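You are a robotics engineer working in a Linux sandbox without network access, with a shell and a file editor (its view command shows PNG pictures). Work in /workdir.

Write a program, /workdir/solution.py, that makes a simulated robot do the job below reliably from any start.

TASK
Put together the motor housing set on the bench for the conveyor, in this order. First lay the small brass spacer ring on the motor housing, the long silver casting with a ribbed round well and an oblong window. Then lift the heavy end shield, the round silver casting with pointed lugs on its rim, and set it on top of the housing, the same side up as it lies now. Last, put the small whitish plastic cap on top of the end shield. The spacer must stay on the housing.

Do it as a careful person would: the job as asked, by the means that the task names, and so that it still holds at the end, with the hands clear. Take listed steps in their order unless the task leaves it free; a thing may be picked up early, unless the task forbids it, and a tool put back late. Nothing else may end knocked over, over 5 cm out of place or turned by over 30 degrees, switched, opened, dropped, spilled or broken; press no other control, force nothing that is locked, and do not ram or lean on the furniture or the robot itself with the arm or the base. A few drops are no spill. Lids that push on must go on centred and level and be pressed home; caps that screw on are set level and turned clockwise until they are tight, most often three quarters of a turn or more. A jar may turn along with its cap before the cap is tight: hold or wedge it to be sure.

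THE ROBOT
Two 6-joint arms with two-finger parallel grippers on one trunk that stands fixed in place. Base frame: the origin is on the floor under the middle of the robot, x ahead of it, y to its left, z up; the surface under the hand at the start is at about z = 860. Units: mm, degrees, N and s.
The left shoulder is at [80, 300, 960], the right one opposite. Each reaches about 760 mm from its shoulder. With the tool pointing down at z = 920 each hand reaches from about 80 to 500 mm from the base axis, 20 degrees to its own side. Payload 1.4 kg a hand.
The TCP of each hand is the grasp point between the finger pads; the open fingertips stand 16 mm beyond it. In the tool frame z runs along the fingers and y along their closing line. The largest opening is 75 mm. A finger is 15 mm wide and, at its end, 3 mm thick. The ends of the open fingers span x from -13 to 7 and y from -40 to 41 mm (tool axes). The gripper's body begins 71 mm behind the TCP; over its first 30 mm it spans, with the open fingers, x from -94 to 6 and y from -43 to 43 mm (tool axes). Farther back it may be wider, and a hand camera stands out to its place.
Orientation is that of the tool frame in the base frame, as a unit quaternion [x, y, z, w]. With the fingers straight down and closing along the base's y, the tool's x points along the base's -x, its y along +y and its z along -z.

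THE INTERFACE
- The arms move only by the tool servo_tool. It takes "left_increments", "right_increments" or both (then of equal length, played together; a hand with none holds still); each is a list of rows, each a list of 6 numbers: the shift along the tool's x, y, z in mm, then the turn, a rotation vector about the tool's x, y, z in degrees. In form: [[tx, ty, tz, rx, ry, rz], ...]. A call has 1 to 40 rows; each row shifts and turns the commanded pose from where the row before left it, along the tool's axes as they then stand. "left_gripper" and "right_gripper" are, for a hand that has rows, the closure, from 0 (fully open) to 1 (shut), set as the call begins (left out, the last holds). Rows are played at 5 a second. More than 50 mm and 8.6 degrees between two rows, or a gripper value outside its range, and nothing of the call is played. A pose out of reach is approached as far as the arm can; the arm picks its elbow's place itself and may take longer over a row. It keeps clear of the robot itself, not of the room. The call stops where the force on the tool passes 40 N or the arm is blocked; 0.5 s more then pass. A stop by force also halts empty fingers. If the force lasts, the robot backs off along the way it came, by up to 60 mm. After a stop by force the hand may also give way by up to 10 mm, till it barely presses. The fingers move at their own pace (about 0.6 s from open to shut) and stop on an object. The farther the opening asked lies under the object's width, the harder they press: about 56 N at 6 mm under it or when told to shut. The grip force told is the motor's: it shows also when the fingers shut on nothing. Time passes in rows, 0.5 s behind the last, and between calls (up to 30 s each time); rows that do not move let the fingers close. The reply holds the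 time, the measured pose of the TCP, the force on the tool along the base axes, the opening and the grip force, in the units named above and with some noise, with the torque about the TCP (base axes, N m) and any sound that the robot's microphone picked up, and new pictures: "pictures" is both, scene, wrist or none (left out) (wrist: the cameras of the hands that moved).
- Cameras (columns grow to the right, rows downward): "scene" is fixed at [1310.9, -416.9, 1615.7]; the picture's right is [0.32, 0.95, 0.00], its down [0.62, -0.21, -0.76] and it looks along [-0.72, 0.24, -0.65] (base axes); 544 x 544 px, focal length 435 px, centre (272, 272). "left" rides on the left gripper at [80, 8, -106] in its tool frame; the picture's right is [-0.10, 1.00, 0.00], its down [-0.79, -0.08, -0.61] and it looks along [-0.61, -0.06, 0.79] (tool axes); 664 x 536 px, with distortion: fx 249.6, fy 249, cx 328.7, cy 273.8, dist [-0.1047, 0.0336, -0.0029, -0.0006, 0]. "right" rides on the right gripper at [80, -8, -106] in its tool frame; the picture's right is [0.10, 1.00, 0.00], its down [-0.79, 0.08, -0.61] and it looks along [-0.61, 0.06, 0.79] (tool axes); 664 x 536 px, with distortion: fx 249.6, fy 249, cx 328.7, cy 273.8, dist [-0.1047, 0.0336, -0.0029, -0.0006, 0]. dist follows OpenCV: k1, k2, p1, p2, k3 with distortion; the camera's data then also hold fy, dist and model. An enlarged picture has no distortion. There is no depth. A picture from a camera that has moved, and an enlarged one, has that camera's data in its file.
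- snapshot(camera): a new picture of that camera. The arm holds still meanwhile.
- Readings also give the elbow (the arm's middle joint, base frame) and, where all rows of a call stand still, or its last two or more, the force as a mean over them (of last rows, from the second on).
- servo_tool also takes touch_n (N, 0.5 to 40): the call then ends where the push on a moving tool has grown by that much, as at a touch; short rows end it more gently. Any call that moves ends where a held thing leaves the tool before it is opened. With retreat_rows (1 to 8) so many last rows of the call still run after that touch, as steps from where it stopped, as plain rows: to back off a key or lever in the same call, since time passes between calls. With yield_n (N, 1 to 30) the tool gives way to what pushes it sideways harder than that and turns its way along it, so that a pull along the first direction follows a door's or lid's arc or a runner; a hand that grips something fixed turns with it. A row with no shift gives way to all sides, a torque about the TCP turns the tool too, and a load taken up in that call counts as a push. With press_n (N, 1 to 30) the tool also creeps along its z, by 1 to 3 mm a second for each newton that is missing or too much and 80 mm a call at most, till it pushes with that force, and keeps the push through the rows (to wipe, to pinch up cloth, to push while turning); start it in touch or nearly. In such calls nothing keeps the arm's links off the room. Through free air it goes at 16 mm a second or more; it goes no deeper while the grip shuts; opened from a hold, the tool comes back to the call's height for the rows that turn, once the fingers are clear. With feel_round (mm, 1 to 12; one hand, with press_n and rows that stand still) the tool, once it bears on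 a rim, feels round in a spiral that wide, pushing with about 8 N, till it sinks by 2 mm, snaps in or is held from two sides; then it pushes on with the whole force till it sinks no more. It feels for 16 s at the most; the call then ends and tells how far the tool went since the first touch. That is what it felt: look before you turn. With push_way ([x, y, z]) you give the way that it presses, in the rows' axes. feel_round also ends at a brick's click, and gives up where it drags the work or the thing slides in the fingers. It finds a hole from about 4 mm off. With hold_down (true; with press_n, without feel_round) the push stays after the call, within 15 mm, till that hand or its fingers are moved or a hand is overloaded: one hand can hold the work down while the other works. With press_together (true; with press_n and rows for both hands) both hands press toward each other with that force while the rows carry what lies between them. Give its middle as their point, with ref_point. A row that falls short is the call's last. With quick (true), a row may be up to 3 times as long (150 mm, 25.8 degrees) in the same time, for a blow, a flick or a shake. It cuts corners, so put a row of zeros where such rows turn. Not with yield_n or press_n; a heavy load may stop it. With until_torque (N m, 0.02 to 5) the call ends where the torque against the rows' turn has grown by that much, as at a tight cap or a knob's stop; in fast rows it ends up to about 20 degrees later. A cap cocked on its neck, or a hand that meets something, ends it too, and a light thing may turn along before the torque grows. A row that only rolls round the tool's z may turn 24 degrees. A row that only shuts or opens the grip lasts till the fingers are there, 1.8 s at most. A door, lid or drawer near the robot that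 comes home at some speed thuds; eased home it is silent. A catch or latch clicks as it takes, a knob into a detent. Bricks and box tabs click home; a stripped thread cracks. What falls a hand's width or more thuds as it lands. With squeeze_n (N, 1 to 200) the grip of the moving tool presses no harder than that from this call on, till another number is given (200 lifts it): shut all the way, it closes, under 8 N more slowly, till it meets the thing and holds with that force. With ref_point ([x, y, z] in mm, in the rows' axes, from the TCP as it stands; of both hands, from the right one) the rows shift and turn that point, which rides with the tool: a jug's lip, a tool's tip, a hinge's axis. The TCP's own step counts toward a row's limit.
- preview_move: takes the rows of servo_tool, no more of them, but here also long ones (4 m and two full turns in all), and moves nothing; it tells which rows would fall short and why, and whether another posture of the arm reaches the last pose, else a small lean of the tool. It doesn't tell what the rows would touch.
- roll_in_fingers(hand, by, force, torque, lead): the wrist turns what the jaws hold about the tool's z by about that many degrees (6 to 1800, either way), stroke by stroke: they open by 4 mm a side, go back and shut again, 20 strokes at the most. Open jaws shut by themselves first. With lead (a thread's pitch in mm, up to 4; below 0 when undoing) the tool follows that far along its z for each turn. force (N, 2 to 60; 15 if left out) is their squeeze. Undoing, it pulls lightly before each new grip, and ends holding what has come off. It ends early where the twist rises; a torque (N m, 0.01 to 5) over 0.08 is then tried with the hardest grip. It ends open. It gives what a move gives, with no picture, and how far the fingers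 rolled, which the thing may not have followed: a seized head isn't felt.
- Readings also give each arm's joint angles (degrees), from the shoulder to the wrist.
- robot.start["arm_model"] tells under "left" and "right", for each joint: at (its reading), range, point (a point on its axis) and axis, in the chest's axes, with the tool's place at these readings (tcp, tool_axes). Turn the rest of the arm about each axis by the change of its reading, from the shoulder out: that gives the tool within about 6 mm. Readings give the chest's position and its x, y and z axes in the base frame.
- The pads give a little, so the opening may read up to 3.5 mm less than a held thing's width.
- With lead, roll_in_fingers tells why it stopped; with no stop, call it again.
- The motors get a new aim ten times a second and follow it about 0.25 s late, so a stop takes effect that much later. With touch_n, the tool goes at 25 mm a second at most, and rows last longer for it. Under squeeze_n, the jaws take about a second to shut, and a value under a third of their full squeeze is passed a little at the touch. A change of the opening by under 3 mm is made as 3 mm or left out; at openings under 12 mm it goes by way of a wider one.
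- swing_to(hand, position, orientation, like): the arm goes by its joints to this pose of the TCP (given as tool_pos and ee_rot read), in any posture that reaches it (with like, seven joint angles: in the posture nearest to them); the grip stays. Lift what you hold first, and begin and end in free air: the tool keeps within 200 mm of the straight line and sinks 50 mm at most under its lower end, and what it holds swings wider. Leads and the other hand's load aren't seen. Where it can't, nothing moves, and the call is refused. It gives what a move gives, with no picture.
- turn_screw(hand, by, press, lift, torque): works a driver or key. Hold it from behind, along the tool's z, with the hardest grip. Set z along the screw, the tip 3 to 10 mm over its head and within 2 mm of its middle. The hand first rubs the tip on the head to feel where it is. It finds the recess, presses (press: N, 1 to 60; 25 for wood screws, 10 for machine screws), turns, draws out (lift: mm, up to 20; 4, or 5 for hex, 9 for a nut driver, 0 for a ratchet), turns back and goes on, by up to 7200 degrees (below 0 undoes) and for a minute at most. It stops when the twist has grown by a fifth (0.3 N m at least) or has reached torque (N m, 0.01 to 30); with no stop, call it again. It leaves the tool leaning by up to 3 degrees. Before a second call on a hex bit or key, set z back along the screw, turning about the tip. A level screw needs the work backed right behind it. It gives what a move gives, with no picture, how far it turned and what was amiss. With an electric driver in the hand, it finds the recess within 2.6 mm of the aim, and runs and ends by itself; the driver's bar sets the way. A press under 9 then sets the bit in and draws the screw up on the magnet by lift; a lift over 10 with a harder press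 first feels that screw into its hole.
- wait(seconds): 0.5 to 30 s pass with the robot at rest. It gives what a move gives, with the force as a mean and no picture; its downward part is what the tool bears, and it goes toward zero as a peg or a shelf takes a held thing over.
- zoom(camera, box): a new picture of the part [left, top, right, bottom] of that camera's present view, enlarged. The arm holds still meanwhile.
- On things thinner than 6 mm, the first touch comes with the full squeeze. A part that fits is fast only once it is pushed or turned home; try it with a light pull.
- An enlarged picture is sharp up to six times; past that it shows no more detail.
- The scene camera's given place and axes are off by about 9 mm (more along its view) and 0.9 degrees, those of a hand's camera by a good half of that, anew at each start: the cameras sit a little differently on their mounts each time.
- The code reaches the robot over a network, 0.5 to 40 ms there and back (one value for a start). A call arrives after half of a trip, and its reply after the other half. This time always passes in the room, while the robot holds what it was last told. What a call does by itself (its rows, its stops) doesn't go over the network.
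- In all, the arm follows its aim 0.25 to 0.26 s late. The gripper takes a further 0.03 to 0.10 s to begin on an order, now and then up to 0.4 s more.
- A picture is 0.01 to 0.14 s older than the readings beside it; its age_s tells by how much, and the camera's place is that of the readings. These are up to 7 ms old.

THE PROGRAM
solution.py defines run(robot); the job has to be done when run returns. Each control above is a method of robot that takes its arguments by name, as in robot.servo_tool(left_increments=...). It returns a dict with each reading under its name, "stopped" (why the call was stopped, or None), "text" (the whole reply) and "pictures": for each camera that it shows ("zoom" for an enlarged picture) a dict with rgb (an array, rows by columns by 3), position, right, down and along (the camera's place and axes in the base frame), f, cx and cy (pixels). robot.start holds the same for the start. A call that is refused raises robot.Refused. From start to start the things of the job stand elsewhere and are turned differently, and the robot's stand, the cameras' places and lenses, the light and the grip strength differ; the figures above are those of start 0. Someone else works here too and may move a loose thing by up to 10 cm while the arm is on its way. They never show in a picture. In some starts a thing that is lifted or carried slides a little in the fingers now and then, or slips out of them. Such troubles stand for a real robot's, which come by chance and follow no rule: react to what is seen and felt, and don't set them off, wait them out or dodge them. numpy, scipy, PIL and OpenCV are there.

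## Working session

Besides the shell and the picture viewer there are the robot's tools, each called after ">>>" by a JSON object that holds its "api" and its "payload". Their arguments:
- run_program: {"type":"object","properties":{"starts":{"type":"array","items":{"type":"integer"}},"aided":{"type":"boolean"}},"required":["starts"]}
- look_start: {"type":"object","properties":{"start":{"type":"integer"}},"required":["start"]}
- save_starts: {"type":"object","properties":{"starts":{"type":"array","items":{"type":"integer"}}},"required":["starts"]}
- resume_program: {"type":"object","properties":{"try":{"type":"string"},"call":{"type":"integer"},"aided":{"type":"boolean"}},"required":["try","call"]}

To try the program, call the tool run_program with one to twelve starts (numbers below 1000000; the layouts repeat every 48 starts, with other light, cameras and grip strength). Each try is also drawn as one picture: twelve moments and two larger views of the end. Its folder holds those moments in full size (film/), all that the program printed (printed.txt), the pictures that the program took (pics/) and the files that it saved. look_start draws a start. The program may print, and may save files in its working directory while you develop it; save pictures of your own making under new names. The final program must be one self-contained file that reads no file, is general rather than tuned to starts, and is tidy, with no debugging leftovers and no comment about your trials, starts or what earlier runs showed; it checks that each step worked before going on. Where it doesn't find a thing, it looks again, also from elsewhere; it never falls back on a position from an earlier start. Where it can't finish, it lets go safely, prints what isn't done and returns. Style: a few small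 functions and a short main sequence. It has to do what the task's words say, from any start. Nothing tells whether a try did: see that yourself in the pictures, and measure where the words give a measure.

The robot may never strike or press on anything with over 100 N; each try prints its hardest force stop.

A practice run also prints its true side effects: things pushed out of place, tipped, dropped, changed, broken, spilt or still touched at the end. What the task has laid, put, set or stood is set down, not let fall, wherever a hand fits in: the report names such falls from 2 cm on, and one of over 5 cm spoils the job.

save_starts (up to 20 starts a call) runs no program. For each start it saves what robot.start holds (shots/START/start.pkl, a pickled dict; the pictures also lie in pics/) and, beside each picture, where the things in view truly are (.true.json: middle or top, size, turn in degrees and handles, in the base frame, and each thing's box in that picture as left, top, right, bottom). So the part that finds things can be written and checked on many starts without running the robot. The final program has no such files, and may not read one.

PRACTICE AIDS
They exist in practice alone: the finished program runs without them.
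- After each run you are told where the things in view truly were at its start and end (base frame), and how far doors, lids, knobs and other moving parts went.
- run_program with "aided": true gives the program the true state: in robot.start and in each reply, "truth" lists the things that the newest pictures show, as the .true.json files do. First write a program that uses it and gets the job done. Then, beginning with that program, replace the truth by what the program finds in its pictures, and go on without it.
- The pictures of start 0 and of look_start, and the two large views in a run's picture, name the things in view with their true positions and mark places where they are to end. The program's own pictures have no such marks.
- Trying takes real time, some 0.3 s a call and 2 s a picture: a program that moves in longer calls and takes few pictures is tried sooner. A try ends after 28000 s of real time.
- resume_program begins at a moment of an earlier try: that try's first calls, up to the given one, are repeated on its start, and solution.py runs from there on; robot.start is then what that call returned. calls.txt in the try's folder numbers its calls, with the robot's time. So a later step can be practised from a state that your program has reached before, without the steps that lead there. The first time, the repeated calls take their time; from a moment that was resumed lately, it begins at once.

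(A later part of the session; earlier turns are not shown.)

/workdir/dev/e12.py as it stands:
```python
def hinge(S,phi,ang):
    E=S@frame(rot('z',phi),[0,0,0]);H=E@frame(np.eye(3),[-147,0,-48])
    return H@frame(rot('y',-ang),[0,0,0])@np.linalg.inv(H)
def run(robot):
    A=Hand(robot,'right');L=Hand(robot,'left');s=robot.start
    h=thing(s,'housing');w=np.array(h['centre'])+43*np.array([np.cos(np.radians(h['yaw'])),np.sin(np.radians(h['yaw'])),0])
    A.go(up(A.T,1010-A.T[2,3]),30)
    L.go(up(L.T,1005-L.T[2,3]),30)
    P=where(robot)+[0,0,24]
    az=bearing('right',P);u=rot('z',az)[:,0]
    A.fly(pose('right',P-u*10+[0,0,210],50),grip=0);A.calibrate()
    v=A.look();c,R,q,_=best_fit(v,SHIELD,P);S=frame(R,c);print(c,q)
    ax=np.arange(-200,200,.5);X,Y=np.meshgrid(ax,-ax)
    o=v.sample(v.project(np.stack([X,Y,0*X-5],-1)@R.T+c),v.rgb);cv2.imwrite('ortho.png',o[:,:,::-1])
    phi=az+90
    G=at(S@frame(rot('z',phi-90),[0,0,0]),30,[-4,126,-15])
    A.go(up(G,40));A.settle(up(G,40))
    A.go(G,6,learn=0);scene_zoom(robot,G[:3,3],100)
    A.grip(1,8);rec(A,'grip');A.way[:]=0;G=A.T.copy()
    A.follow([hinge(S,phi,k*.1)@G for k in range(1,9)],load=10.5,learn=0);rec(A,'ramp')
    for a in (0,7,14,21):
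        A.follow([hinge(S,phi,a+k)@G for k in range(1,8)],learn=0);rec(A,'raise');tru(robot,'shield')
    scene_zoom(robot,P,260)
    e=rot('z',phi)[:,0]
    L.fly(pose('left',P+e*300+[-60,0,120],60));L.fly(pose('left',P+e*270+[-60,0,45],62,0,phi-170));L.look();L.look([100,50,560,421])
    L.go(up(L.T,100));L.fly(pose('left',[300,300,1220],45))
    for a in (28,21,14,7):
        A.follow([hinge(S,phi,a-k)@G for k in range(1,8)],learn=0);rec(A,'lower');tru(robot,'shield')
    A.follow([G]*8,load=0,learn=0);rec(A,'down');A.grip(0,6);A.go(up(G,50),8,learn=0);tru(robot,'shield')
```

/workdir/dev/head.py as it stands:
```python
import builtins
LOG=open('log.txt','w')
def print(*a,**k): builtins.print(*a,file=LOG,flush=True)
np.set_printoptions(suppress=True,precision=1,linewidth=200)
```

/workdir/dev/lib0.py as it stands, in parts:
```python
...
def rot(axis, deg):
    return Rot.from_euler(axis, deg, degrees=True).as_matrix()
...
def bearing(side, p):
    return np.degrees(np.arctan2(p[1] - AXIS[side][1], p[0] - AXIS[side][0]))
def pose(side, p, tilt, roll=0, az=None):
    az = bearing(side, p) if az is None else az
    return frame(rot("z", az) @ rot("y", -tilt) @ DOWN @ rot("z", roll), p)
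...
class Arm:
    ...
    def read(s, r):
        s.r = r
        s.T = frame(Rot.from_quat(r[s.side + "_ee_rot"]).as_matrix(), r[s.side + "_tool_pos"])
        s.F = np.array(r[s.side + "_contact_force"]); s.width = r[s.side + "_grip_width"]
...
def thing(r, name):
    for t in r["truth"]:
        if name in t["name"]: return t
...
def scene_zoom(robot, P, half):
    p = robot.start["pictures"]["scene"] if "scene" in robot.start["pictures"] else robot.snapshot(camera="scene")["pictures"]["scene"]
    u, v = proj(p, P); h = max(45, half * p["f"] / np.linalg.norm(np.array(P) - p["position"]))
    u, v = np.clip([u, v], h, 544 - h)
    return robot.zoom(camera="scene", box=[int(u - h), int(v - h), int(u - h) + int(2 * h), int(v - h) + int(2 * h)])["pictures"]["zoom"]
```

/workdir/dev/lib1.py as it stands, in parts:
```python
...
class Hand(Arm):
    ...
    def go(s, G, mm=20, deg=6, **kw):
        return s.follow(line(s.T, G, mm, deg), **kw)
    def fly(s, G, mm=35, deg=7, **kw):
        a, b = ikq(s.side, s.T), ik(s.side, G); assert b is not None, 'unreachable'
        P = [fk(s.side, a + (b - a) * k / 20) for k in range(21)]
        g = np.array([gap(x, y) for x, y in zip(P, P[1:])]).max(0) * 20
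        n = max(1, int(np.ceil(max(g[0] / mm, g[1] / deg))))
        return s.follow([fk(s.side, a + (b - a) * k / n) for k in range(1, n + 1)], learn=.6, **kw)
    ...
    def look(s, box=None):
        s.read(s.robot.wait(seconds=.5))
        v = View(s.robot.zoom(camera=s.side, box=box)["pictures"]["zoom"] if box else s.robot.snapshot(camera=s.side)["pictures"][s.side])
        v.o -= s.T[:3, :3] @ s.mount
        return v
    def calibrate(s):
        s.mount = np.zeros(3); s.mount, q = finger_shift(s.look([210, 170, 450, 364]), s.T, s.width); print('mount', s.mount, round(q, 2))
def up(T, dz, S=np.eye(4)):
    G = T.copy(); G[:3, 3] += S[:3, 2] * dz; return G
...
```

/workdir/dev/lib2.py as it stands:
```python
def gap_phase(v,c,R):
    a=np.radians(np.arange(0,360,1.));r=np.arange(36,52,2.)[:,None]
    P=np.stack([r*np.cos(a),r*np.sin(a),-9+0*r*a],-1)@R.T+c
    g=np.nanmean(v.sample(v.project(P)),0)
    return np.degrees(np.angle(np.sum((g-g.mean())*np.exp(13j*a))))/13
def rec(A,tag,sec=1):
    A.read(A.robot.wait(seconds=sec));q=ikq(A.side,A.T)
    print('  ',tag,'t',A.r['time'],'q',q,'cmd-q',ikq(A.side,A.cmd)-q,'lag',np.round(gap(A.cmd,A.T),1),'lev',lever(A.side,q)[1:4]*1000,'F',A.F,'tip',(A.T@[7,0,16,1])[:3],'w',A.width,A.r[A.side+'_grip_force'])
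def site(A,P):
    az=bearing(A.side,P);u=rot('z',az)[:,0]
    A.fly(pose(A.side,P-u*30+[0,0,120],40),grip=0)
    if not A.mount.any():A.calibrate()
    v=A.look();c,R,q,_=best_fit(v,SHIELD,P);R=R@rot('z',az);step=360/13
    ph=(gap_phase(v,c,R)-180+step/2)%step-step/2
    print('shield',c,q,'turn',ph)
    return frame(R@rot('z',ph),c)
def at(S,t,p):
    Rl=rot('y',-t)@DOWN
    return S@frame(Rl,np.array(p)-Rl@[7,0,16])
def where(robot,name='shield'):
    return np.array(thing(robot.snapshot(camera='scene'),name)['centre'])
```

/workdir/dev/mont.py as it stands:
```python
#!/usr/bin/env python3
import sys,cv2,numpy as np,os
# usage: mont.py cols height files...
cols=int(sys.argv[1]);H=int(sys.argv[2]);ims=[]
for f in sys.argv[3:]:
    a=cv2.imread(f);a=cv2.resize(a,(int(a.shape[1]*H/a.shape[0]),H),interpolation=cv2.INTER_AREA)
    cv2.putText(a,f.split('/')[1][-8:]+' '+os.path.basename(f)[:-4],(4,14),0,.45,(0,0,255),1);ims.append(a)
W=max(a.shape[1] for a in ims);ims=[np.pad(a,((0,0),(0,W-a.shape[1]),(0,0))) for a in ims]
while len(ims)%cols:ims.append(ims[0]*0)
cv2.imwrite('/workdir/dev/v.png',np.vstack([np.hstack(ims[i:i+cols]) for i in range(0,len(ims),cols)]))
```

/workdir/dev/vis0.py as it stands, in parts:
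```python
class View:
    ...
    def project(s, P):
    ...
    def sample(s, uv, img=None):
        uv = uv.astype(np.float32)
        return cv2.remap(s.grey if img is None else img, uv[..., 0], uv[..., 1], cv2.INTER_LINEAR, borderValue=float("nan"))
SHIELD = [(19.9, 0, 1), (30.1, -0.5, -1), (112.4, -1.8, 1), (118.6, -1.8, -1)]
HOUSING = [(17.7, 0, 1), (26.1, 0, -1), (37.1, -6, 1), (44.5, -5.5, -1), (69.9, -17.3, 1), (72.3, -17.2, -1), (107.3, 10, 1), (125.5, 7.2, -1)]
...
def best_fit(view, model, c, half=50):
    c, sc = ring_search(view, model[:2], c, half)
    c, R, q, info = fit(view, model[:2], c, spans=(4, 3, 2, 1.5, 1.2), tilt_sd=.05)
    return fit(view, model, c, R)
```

```bash
cd /workdir && R=$(ls -d runs/*start19 | tail -1); cut -c1-250 $R/log.txt; cat $R/printed.txt; python3 dev/mont.py 3 560 $R/ortho.png $(ls $R/pics/*zoom.png | tail -n +2) $R/pics/0[1-9]*left.png
```

```text
t=1.6 right goal [ 297.3 -245.1 1010. ] err [-0.8 -0.4 -0.3] rot [-0.1  0.2 -0.1] sag [ 0.  -0.  -0.1 -0.1  0.1 -0.1] F [-4.7 -0.8 -2.4] M [0.02, -0.07, -0.01] w 74.9 g 0.1 
t=3.1 left goal [ 305.3  300.1 1005. ] err [-1.1 -0.3  0. ] rot [ 0.   0.2 -0. ] sag [ 0.1  0.  -0.1 -0.2 -0.   0.1] F [-3.5  0.  -3.5] M [0.0, -0.05, -0.02] w 74.9 g 0.0 
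t=5.2 right goal [ 480.4 -181.7 1118. ] err [ 1.3 -0.3 -3.5] rot [-0.2  0.3  0.1] sag [ 0.1 -0.2 -0.2  0.   0.   0. ] F [-5.6 -2.6 -5.4] M [-0.01, 0.01, 0.03] w 74.9 g 0.1 
mount [-4.8  0.4  4.4] 0.67
[ 491.3 -149.1  934. ] 0.2247557003257329
t=10.1 right goal [451.3 -29.5 977.8] err [-0.5  1.   2.1] rot [ 0.  -0.3  0.1] sag [-0.1 -0.  -0.2  0.   0.3  0. ] F [-7.2 -5.6 -3.8] M [0.07, -0.04, 0.1] w 74.9 g 0.1 
t=10.8 right goal [451.3 -29.5 977.8] err [-0.3  0.8  2. ] rot [ 0.4 -0.1 -0. ] sag [-0.1  0.1 -0.2  0.1  0.2 -0.1] F [-0.9 -2.4 -0.2] M [-0.07, 0.0, 0.02] w 74.9 g 0.1 
t=11.5 right goal [451.3 -29.5 977.8] err [ 0.  -0.9 -0.3] rot [-0.1  0.4 -0. ] sag [-0.1  0.  -0.  -0.2  0.1 -0.1] F [-4.1 -2.3 -2. ] M [0.01, 0.0, -0.04] w 74.9 g 0.0 
t=13.4 right goal [451.3 -29.5 937.8] err [0.1 0.1 0.3] rot [ 0.  -0.2 -0. ] sag [-0.1  0.  -0.  -0.2  0.1 -0.1] F [2.1 1.7 1.8] M [0.0, 0.09, -0.03] w 74.9 g 0.0 
   grip t 17.5 q [36.4 28.5 80.8 41.9 -9.8 18.4] cmd-q [-0.   0.3  0.1  0.  -0.  -0.1] lag [2.8 0.4] lev [-448.9 -323.   -71.8] F [-0.5 -0.2  0.4] tip [453.9 -28.3 919.9] w 0.0 42.7
t=19.6 right goal [452.2 -29.7 941. ] err [20.9 12.3 49.4] rot [ 5.5 -7.9 -0.3] sag [-0.1  0.  -0.  -0.2  0.1 -0.1] F [-0.7 -0.4 -3.1] M [-0.02, 0.03, -0.04] w 0.0 g 41.7 
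   ramp t 21.1 q [35.8 24.6 78.2 38.4 -9.2 18.4] cmd-q [-0.1 -0.8 -0.6 -0.3  0.2  0.1] lag [11.7  1.7] lev [-475.5 -365.5 -113.2] F [ 0.1  0.9 -2.4] tip [477.4 -14.8 973.9] w 0.0 42.6
t=23.0 right goal [454.3 -37.2 970. ] err [21.3 14.8 54.6] rot [ 6.8 -8.8 -0.3] sag [-0.1  0.  -0.  -0.2  0.1 -0.1] F [4.1 4.4 0.2] M [-0.04, 0.04, -0.05] w 0.0 g 42.0 
   raise t 24.5 q [32.5 21.7 76.1 39.9 -1.3 19.1] cmd-q [-0.  -0.6 -0.5  0.4  0.1  0.2] lag [8.2 0.8] lev [-475.3 -377.5 -126.6] F [ 1.   2.  -0.9] tip [ 479.6  -17.8 1008.8] w 0.0 41.9
   TRUTH [('shield', [490.0, -179.0, 884.0], 52.0, 0)]
t=26.4 right goal [ 457.7  -49.1 1001.6] err [18.5 14.8 54.6] rot [ 7.2 -8.9  0.8] sag [-0.1  0.  -0.  -0.2  0.1 -0.1] F [-0.3 -0.5 -2.5] M [0.02, -0.05, -0.03] w 0.0 g 41.6 
   raise t 27.9 q [28.2 19.7 73.4 42.7  8.1 18.9] cmd-q [-0.  -0.8 -0.7  0.6 -0.1  0.2] lag [10.3  1. ] lev [-468.  -378.8 -130.8] F [-0.3  0.5 -2.3] tip [ 479.4  -27.4 1040.7] w 0.0 41.4
   TRUTH [('shield', [490.0, -179.0, 884.0], 52.0, 0)]
t=29.9 right goal [ 462.2  -64.7 1031.4] err [12.8 14.3 58.5] rot [ 7.2 -9.4  1.3] sag [-0.1  0.  -0.  -0.2  0.1 -0.1] F [-0.5  0.1 -1.7] M [-0.01, -0.05, -0.04] w 0.0 g 42.5 
   raise t 31.4 q [23.5 18.2 69.8 46.2 17.3 19. ] cmd-q [-0.2 -0.4 -0.7  0.5  0.3  0.2] lag [7.  0.7] lev [-455.3 -372.9 -130. ] F [-0.3  0.6 -2.7] tip [ 477.6  -41.8 1075.1] w 0.0 41.5
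   TRUTH [('shield', [490.0, -179.0, 884.0], 52.0, 0)]
t=33.4 right goal [ 467.5  -83.6 1059. ] err [ 9.8 14.  52. ] rot [ 6.8 -8.1  1.6] sag [-0.1  0.  -0.  -0.2  0.1 -0.1] F [4.6 2.6 4.3] M [-0.13, 0.04, -0.02] w 0.0 g 42.1 
   raise t 34.9 q [18.2 19.4 65.1 50.6 27.1 19. ] cmd-q [-0.2  0.3 -0.1  0.1  0.4  0.2] lag [1.3 0.5] lev [-442.5 -355.  -117. ] F [1.  0.8 1.9] tip [ 478.8  -59.3 1096.7] w 0.0 42.4
   TRUTH [('shield', [490.0, -179.0, 884.0], 52.0, 0)]
t=37.4 left goal [ 348.7  109.8 1028. ] err [0.4 0.1 2.7] rot [-0.1  0.1  0.2] sag [ 0.   0.   0.3 -0.5 -0.   0.2] F [ 2.4 -0.2  0.5] M [0.0, 0.07, -0.03] w 74.9 g 0.0 
t=38.9 left goal [356.9  80.9 953. ] err [ 0.4  1.  -2.2] rot [ 0.  -0.1  0.1] sag [-0.1 -0.1  0.  -0.2  0.   0.1] F [ 1.4 -0.9  3.2] M [0.08, 0.16, 0.11] w 74.9 g 0.0 
t=42.5 left goal [ 357.2   81.9 1050.7] err [-0.7 -0.7  1.4] rot [-0.2 -0.5 -0.2] sag [ 0.1  0.2 -0.1  0.1  0.1 -0. ] F [-1.1  0.  -3.4] M [-0.04, -0.12, 0.0] w 74.9 g 0.0 
t=45.0 left goal [ 300.  300. 1220.] err [ 2.9  0.  -2.3] rot [ 0.3  0.7 -0. ] sag [ 0.2 -0.2 -0.   0.  -0.1 -0.1] F [-0.8 -1.  -6.1] M [0.03, -0.11, -0.01] w 74.9 g 0.0 
t=46.9 right goal [ 462.2  -64.7 1031.4] err [13.7 16.  48. ] rot [ 7.  -7.8  0.9] sag [-0.1  0.  -0.  -0.2  0.1 -0.1] F [-7.4 -3.7 -5.5] M [0.15, -0.05, 0.02] w 0.0 g 41.9 
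   lower t 48.4 q [23.6 19.2 70.3 46.1 17.4 19.7] cmd-q [ 0.3  0.4 -0.1 -0.2 -0.4  0.1] lag [3.2 0.3] lev [-456.7 -369.8 -125.3] F [-3.5 -2.1 -1.5] tip [ 478.1  -40.1 1064.5] w 0.0 42.6
   TRUTH [('shield', [490.0, -179.0, 884.0], 52.0, 0)]
t=50.3 right goal [ 457.7  -49.1 1001.6] err [17.1 15.8 50.9] rot [ 6.8 -8.4  0.3] sag [-0.1  0.  -0.  -0.2  0.1 -0.1] F [ 0.7 -0.6  1.8] M [-0.03, 0.07, 0.08] w 0.0 g 41.8 
   lower t 51.8 q [28.5 20.  73.6 42.8  7.7 19.4] cmd-q [ 0.2  0.8  0.1 -0.4 -0.4  0. ] lag [6.5 0.5] lev [-467.2 -377.1 -128.7] F [ 0.2 -0.8  1.2] tip [ 477.9  -26.6 1036.5] w 0.0 42.2
   TRUTH [('shield', [490.0, -179.0, 884.0], 52.0, 0)]
t=53.8 right goal [454.3 -37.2 970. ] err [20.6 15.7 49. ] rot [ 6.3 -8.6  0.3] sag [-0.1  0.  -0.  -0.2  0.1 -0.1] F [ 1.8 -0.1  3.1] M [-0.04, 0.14, 0.1] w 0.0 g 42.2 
   lower t 55.3 q [32.7 22.1 76.6 39.6 -1.3 18.6] cmd-q [ 0.2  0.8 -0.  -0.1 -0.6  0.2] lag [6.2 0.7] lev [-475.  -375.5 -124.2] F [ 0.  -0.2  2.2] tip [ 478.6  -16.8 1002.5] w 0.0 42.4
   TRUTH [('shield', [490.0, -179.0, 884.0], 52.0, 0)]
t=57.3 right goal [452.  -29.  937.2] err [21.6 13.2 47.5] rot [ 5.6 -8.2 -0.1] sag [-0.1  0.  -0.  -0.2  0.1 -0.1] F [0.1 0.5 1.9] M [0.0, 0.1, 0.03] w 0.0 g 42.0 
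   lower t 58.8 q [ 36.3  24.9  79.2  37.1 -10.   18.1] cmd-q [ 0.3  1.1 -0.4 -0.1 -0.7  0.1] lag [7.3 0.8] lev [-476.6 -365.3 -113. ] F [ 0.4 -0.3  2.5] tip [477.9 -13.4 967.8] w 0.0 42.3
   TRUTH [('shield', [490.0, -179.0, 884.0], 52.0, 0)]
t=60.9 right goal [452.  -29.  937.2] err [-0.8  1.2 -0.4] rot [ 0.3 -0.1  0.2] sag [-0.1  0.  -0.  -0.2  0.1 -0.1] F [ 0.3 -1.3  0.3] M [0.04, -0.08, 0.02] w 0.0 g 42.2 
   down t 62.4 q [36.5 28.3 81.3 41.4 -9.5 18.4] cmd-q [ 0.1  0.8 -0.1  0.7  0.   0.2] lag [7.5 1.4] lev [-449.  -323.9  -72.9] F [-0.4 -0.4  0.6] tip [453.1 -27.  919.4] w 0.0 41.6
t=66.4 right goal [452.  -29.  987.2] err [ 0.5  0.5 -1.7] rot [ 0.5 -0.2 -0. ] sag [-0.1  0.  -0.  -0.2  0.1 -0.1] F [-3.2 -1.8 -1.5] M [0.05, -0.09, -0.01] w 74.6 g 0.1 
   TRUTH [('shield', [490.0, -179.0, 884.0], 52.0, 0)]
```

View /workdir/dev/v.png

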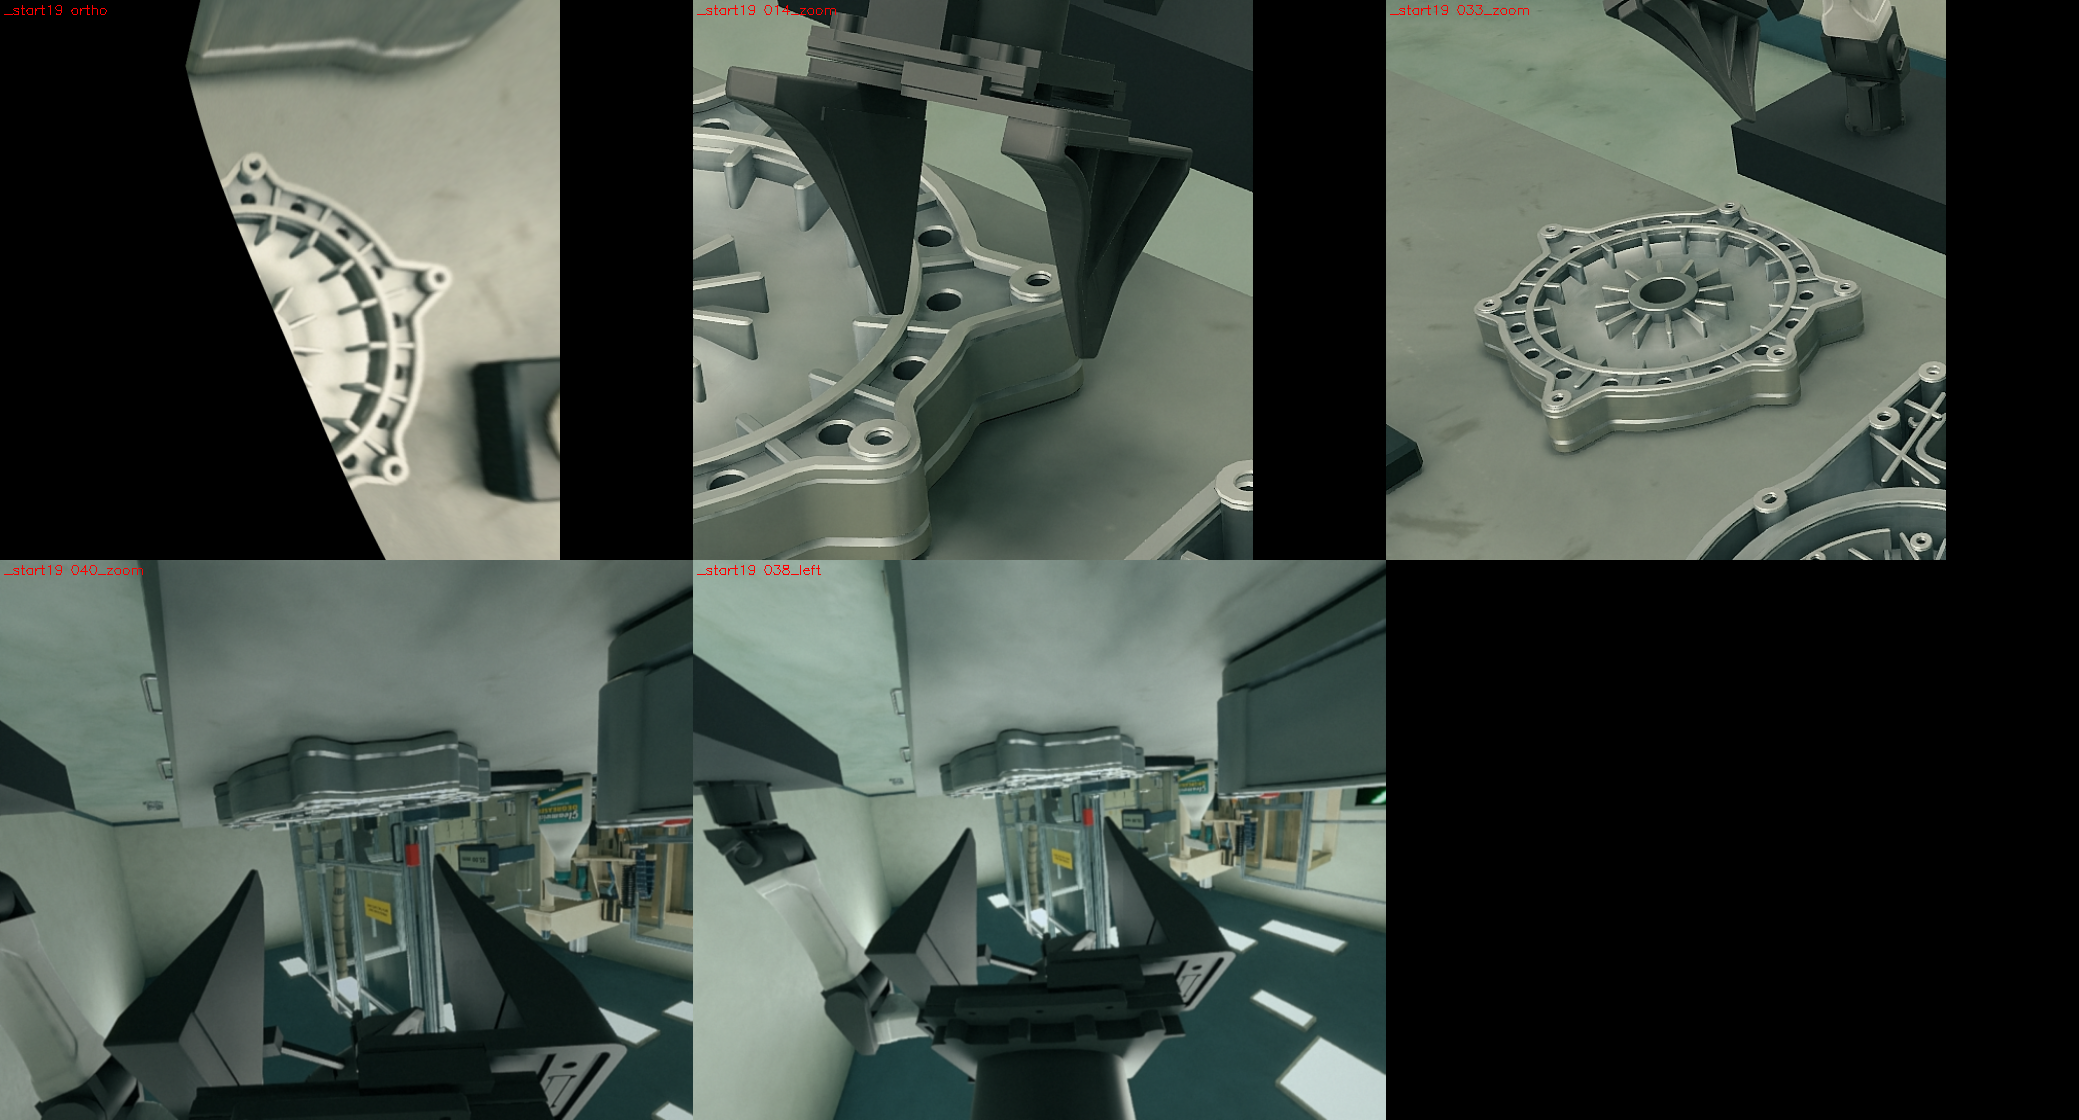

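```bash
cd /workdir && cat > dev/e13.py <<'EOF'
def run(robot):
    A=Hand(robot,'right');L=Hand(robot,'left');s=robot.start
    h=thing(s,'housing');w=np.array(h['centre'])+43*np.array([np.cos(np.radians(h['yaw'])),np.sin(np.radians(h['yaw'])),0])
    A.go(up(A.T,1005-A.T[2,3]),30)
    L.go(up(L.T,1005-L.T[2,3]),30);L.fly(pose('left',[300,300,1220],45))
    for name,P,M in (('shield',where(robot)+[0,0,24],SHIELD),('housing',w+[0,0,21],HOUSING)):
        az=bearing('right',P);u=rot('z',az)[:,0];yaw=thing(s,name)['yaw']
        A.fly(pose('right',P-u*150+[0,0,190],26),grip=0)
        if name=='shield':A.calibrate()
        v=A.look();c,R,q,_=best_fit(v,M,P);print(name,c,q,yaw)
        z=scene_zoom(robot,P,230);z=View(z);c2,R2,q2,_=best_fit(z,M,P);print('scene',c2,q2)
        ax=np.arange(-250,250,.5);X,Y=np.meshgrid(ax,-ax)
        for tag,(v,c,R) in (('h',(v,c,R)),('s',(z,c2,R2))):
            o=v.sample(v.project(np.stack([X,Y,0*X+(-4 if name=='shield' else 17)],-1)@(R@rot('z',yaw)).T+c),v.rgb);cv2.imwrite(f'ortho_{name}_{tag}.png',o[:,:,::-1])
EOF
cat dev/lib0.py dev/vis0.py dev/lib1.py dev/lib2.py dev/head.py dev/e13.py > solution.py
```

```text
(no output)
```

>>> {"api": "run_program", "payload": {"starts": [19,45], "aided": true}}

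```text
start 19: the program crashed; ended at 9 s after 10 calls; force stops 0; side effects: none; picture: runs/020_start19/film.png
truly, at the start (base frame, mm): twelve millimetre brass spacer middle [373.0, 494.0, 866.0], turned -73.0 degrees; motor housing middle [645.0, 240.0, 899.0], turned 8.0 degrees; end shield middle [490.0, -179.0, 884.0], turned 52.0 degrees; blanking cap middle [570.0, 562.0, 870.0], turned -5.0 degrees; steel pinion middle [640.0, -500.0, 871.0], turned -90.0 degrees
truly, at the end (base frame, mm): twelve millimetre brass spacer middle [373.0, 494.0, 866.0], turned -73.0 degrees; motor housing middle [645.0, 240.0, 899.0], turned 8.0 degrees; end shield middle [490.0, -179.0, 884.0], turned 52.0 degrees; blanking cap middle [570.0, 562.0, 870.0], turned -5.0 degrees
Traceback (most recent call last):
  File "solution.py", line 273, in run
    A.fly(pose('right',P-u*150+[0,0,190],26),grip=0)
    ~~~~~^^^^^^^^^^^^^^^^^^^^^^^^^^^^^^^^^^^^^^^^^^^
  File "solution.py", line 220, in fly
    a, b = ikq(s.side, s.T), ik(s.side, G); assert b is not None, 'unreachable'
                                                   ^^^^^^^^^^^^^
AssertionError: unreachable

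start 45: the program ran to its end; ended at 13 s after 14 calls; force stops 0; side effects: none; picture: runs/020_start45/film.png
truly, at the start (base frame, mm): twelve millimetre brass spacer middle [505.0, 275.0, 866.0], turned -9.0 degrees; motor housing middle [556.0, 29.0, 899.0], turned 178.0 degrees; end shield middle [548.0, -370.0, 884.0], turned -12.0 degrees; blanking cap middle [666.0, 311.0, 870.0], turned -169.0 degrees; kitchen scale tare button middle [604.0, 545.0, 879.0], slid to -0.0 (shut 0.0, open 2.0); kitchen scale middle [690.0, 600.0, 869.0], turned -90.0 degrees
truly, at the end (base frame, mm): twelve millimetre brass spacer middle [505.0, 275.0, 866.0], turned -9.0 degrees; motor housing middle [556.0, 29.0, 899.0], turned 178.0 degrees; end shield middle [548.0, -370.0, 884.0], turned -12.0 degrees; blanking cap middle [666.0, 311.0, 870.0], turned -169.0 degrees
truly, parts that move: kitchen scale tare button slides from 0 (shut) to 2 (open) mm: -0 at the start, -0 to -0 on the way, -0 at the end; gauge plunger slides from 0 (shut) to 35 (open) mm: -0 at the start, -0 to -0 on the way, -0 at the end
```

```bash
cd /workdir && R=$(ls -d runs/*start19 | tail -1);Q=$(ls -d runs/*start45 | tail -1); grep -v ^t= $R/log.txt $Q/log.txt; cat $R/printed.txt; python3 dev/mont.py 4 500 $R/ortho*.png $Q/ortho*.png
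```

```text
runs/020_start19/log.txt:mount [-4.5  0.6  4.4] 0.58
runs/020_start19/log.txt:shield [ 487.8 -175.2  897. ] 0.9541666666666667 52.0
runs/020_start19/log.txt:scene [ 497.1 -179.8  901.9] 0.8875
runs/020_start45/log.txt:mount [-4.6 -6.8  2.6] 0.75
runs/020_start45/log.txt:shield [ 540.2 -363.6  893.9] 0.9416666666666667 -12.0
runs/020_start45/log.txt:scene [ 537.9 -381.4  921.9] 0.9395833333333333
runs/020_start45/log.txt:housing [498.4  23.1 909.9] 0.9104166666666667 178.0
runs/020_start45/log.txt:scene [514.7  21.  942.6] 0.884375
Traceback (most recent call last):
  File "solution.py", line 273, in run
    A.fly(pose('right',P-u*150+[0,0,190],26),grip=0)
    ~~~~~^^^^^^^^^^^^^^^^^^^^^^^^^^^^^^^^^^^^^^^^^^^
  File "solution.py", line 220, in fly
    a, b = ikq(s.side, s.T), ik(s.side, G); assert b is not None, 'unreachable'
                                                   ^^^^^^^^^^^^^
AssertionError: unreachable
```

View /workdir/dev/v.png

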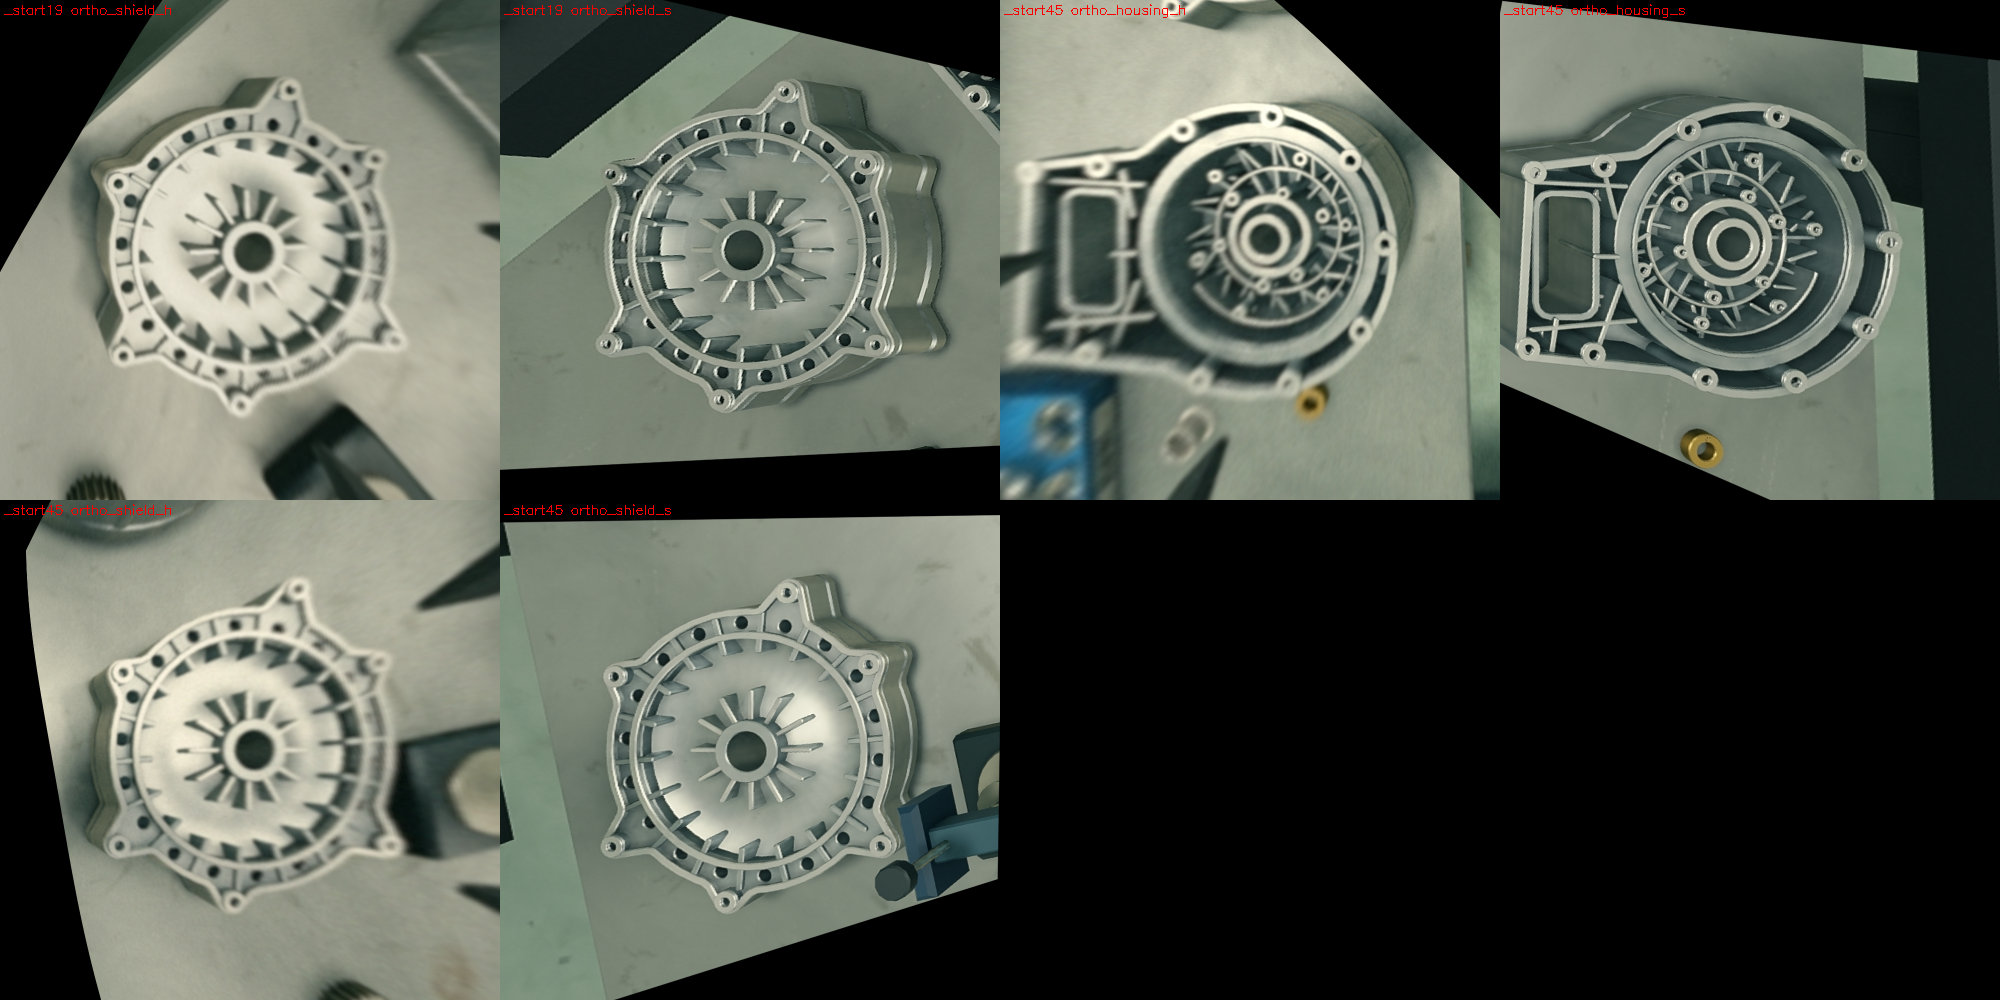

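```bash
cd /workdir && python3 - <<'EOF'
s=open('dev/e12.py').read()
s=s.replace("A.fly(pose('right',P-u*10+[0,0,210],50),grip=0)","A.fly(pose('right',P-u*130+[0,0,150],26),grip=0)")
s=s.replace("phi=az+90","phi=55").replace("[-4,126,-15]","[-4,122,-15]").replace("    A.go(up(G,40));A.settle","    A.fly(up(G,60));A.go(up(G,40));A.settle")
s=s.replace("[-147,0,-48]","[-145,0,-48]")
s=s.replace("L.fly(pose('left',P+e*300+[-60,0,120],60));L.fly(pose('left',P+e*270+[-60,0,45],62,0,phi-170))","L.fly(pose('left',[470,50,1030],60));L.fly(pose('left',[470,20,940],62,0,-65))")
open('dev/e12.py','w').write(s)
EOF
cat dev/lib0.py dev/vis0.py dev/lib1.py dev/lib2.py dev/head.py dev/e12.py > solution.py
```

```text
(no output)
```

>>> {"api": "run_program", "payload": {"starts": [19], "aided": true}}

```text
start 19: the program crashed; ended at 7 s after 8 calls; force stops 0; side effects: none; picture: runs/021_start19/film.png
truly, at the start (base frame, mm): twelve millimetre brass spacer middle [373.0, 494.0, 866.0], turned -73.0 degrees; motor housing middle [645.0, 240.0, 899.0], turned 8.0 degrees; end shield middle [490.0, -179.0, 884.0], turned 52.0 degrees; blanking cap middle [570.0, 562.0, 870.0], turned -5.0 degrees; steel pinion middle [640.0, -500.0, 871.0], turned -90.0 degrees
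truly, at the end (base frame, mm): twelve millimetre brass spacer middle [373.0, 494.0, 866.0], turned -73.0 degrees; motor housing middle [645.0, 240.0, 899.0], turned 8.0 degrees; end shield middle [490.0, -179.0, 884.0], turned 52.0 degrees; blanking cap middle [570.0, 562.0, 870.0], turned -5.0 degrees; steel pinion middle [640.0, -500.0, 871.0], turned -90.0 degrees; gauge plunger middle [800.0, -270.0, 1006.0], slid to -0.0 (shut 0.0, open 35.0)
truly, parts that move: gauge plunger slides from 0 (shut) to 35 (open) mm: -0 at the start, -0 to -0 on the way, -0 at the end
Traceback (most recent call last):
  File "solution.py", line 282, in run
    A.fly(up(G,60));A.go(up(G,40));A.settle(up(G,40))
    ~~~~~^^^^^^^^^^
  File "solution.py", line 220, in fly
    a, b = ikq(s.side, s.T), ik(s.side, G); assert b is not None, 'unreachable'
                                                   ^^^^^^^^^^^^^
AssertionError: unreachable
```

```bash
cd /workdir && R=$(ls -d runs/*start19 | tail -1); cut -c1-250 $R/log.txt | tail -n +6; cat $R/printed.txt; python3 dev/mont.py 2 560 $(ls $R/pics/*zoom.png | tail -n +2) $R/pics/0[1-9]*left.png
```

```text
Traceback (most recent call last):
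  File "solution.py", line 282, in run
    A.fly(up(G,60));A.go(up(G,40));A.settle(up(G,40))
    ~~~~~^^^^^^^^^^
  File "solution.py", line 220, in fly
    a, b = ikq(s.side, s.T), ik(s.side, G); assert b is not None, 'unreachable'
                                                   ^^^^^^^^^^^^^
AssertionError: unreachable[ WARN:0@0.005] global loadsave.cpp:275 findDecoder imread_('runs/021_start19/pics/0[1-9]*left.png'): can't open/read file: check file path/integrity
Traceback (most recent call last):
  File "/workdir/dev/mont.py", line 6, in <module>
    a=cv2.imread(f);a=cv2.resize(a,(int(a.shape[1]*H/a.shape[0]),H),interpolation=cv2.INTER_AREA)
                                        ^^^^^^^
AttributeError: 'NoneType' object has no attribute 'shape'
```

View /workdir/dev/v.png

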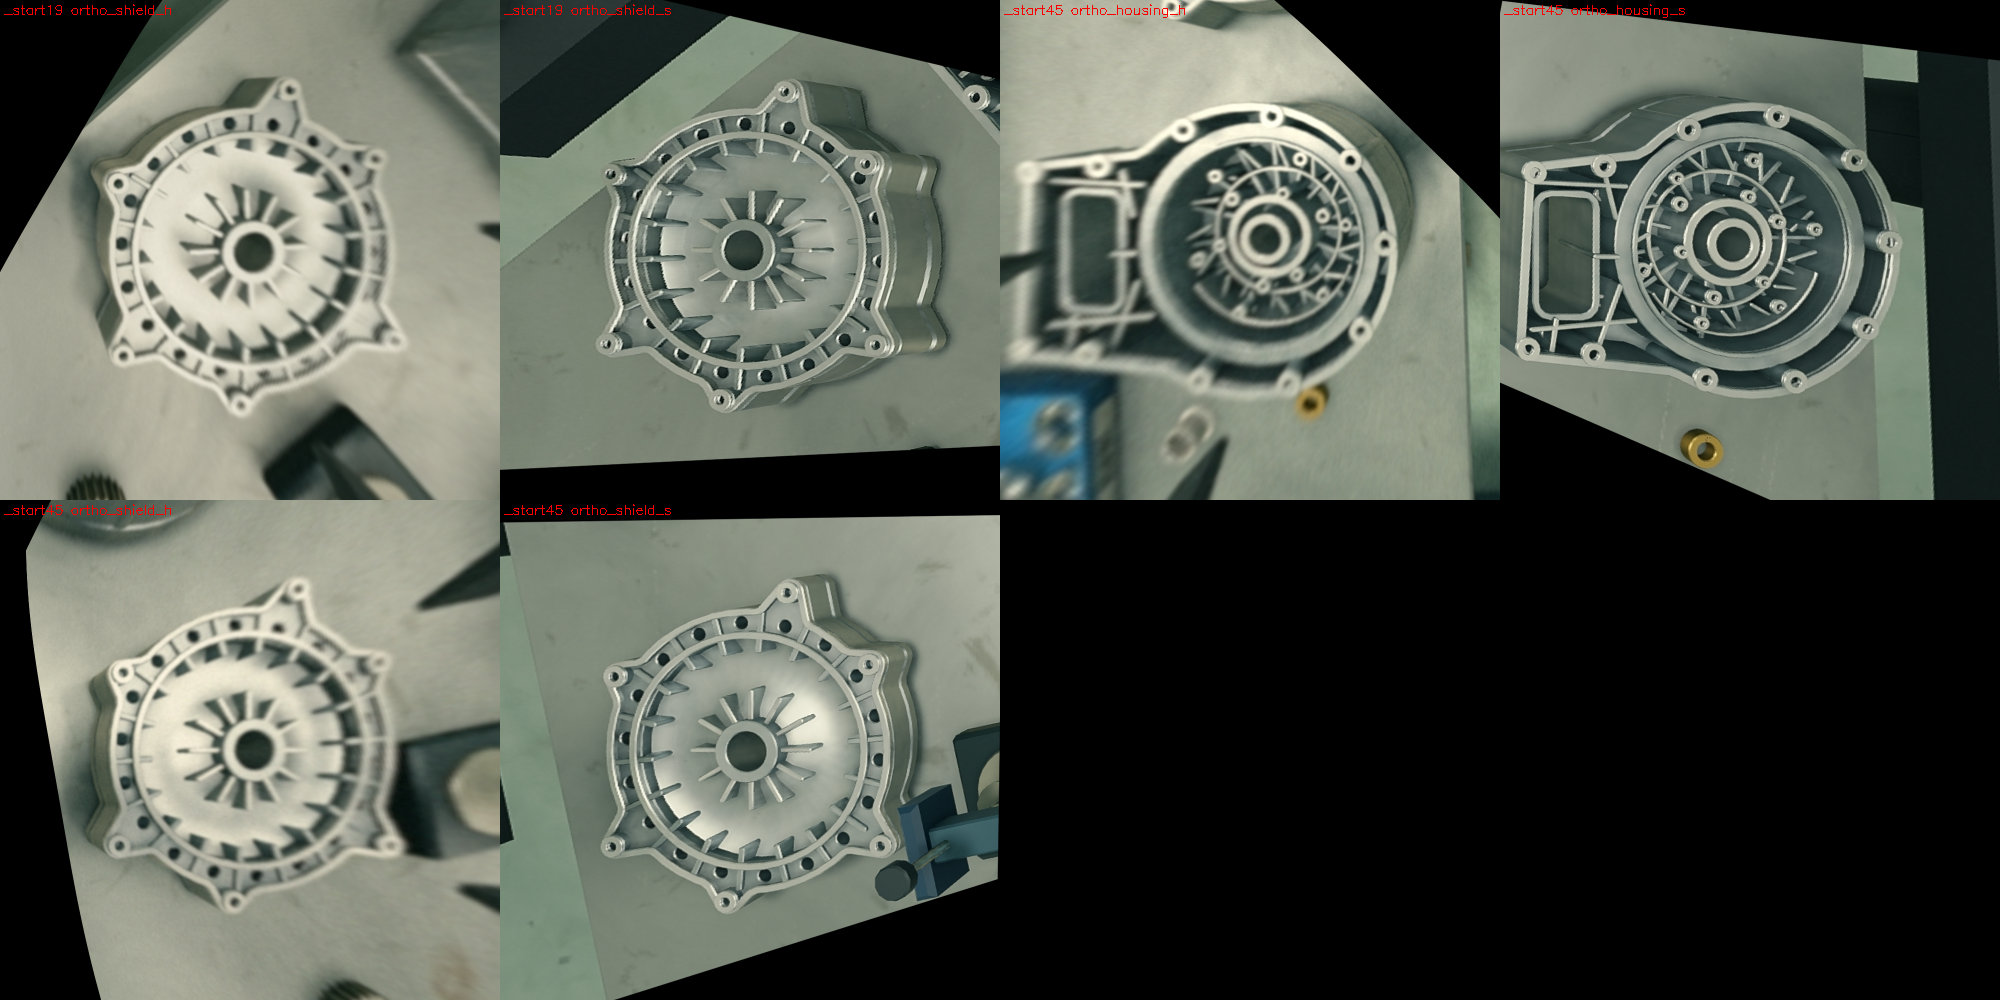

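```bash
cd /workdir && sed -i 's/phi=55/phi=105/; s/L.fly(pose(.left.,\[470,50,1030\],60));L.fly(pose(.left.,\[470,20,940\],62,0,-65))/L.fly(pose("left",[400,80,1030],60));L.fly(pose("left",[400,50,945],62,0,-65))/' dev/e12.py && cat dev/lib0.py dev/vis0.py dev/lib1.py dev/lib2.py dev/head.py dev/e12.py > solution.py
```

```text
(no output)
```

>>> {"api": "run_program", "payload": {"starts": [19], "aided": true}}

```text
start 19: the program ran to its end; ended at 64 s after 54 calls; force stops 0; side effects: none; picture: runs/022_start19/film.png
truly, at the start (base frame, mm): twelve millimetre brass spacer middle [373.0, 494.0, 866.0], turned -73.0 degrees; motor housing middle [645.0, 240.0, 899.0], turned 8.0 degrees; end shield middle [490.0, -179.0, 884.0], turned 52.0 degrees; blanking cap middle [570.0, 562.0, 870.0], turned -5.0 degrees; steel pinion middle [640.0, -500.0, 871.0], turned -90.0 degrees
truly, at the end (base frame, mm): twelve millimetre brass spacer middle [373.0, 494.0, 866.0], turned -73.0 degrees; motor housing middle [645.0, 240.0, 899.0], turned 8.0 degrees; end shield middle [489.0, -178.0, 884.0], turned 51.0 degrees; blanking cap middle [570.0, 562.0, 870.0], turned -5.0 degrees; gauge plunger middle [800.0, -270.0, 1006.0], slid to -0.0 (shut 0.0, open 35.0)
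truly, parts that move: gauge plunger slides from 0 (shut) to 35 (open) mm: -0 at the start, -0 to -0 on the way, -0 at the end
```

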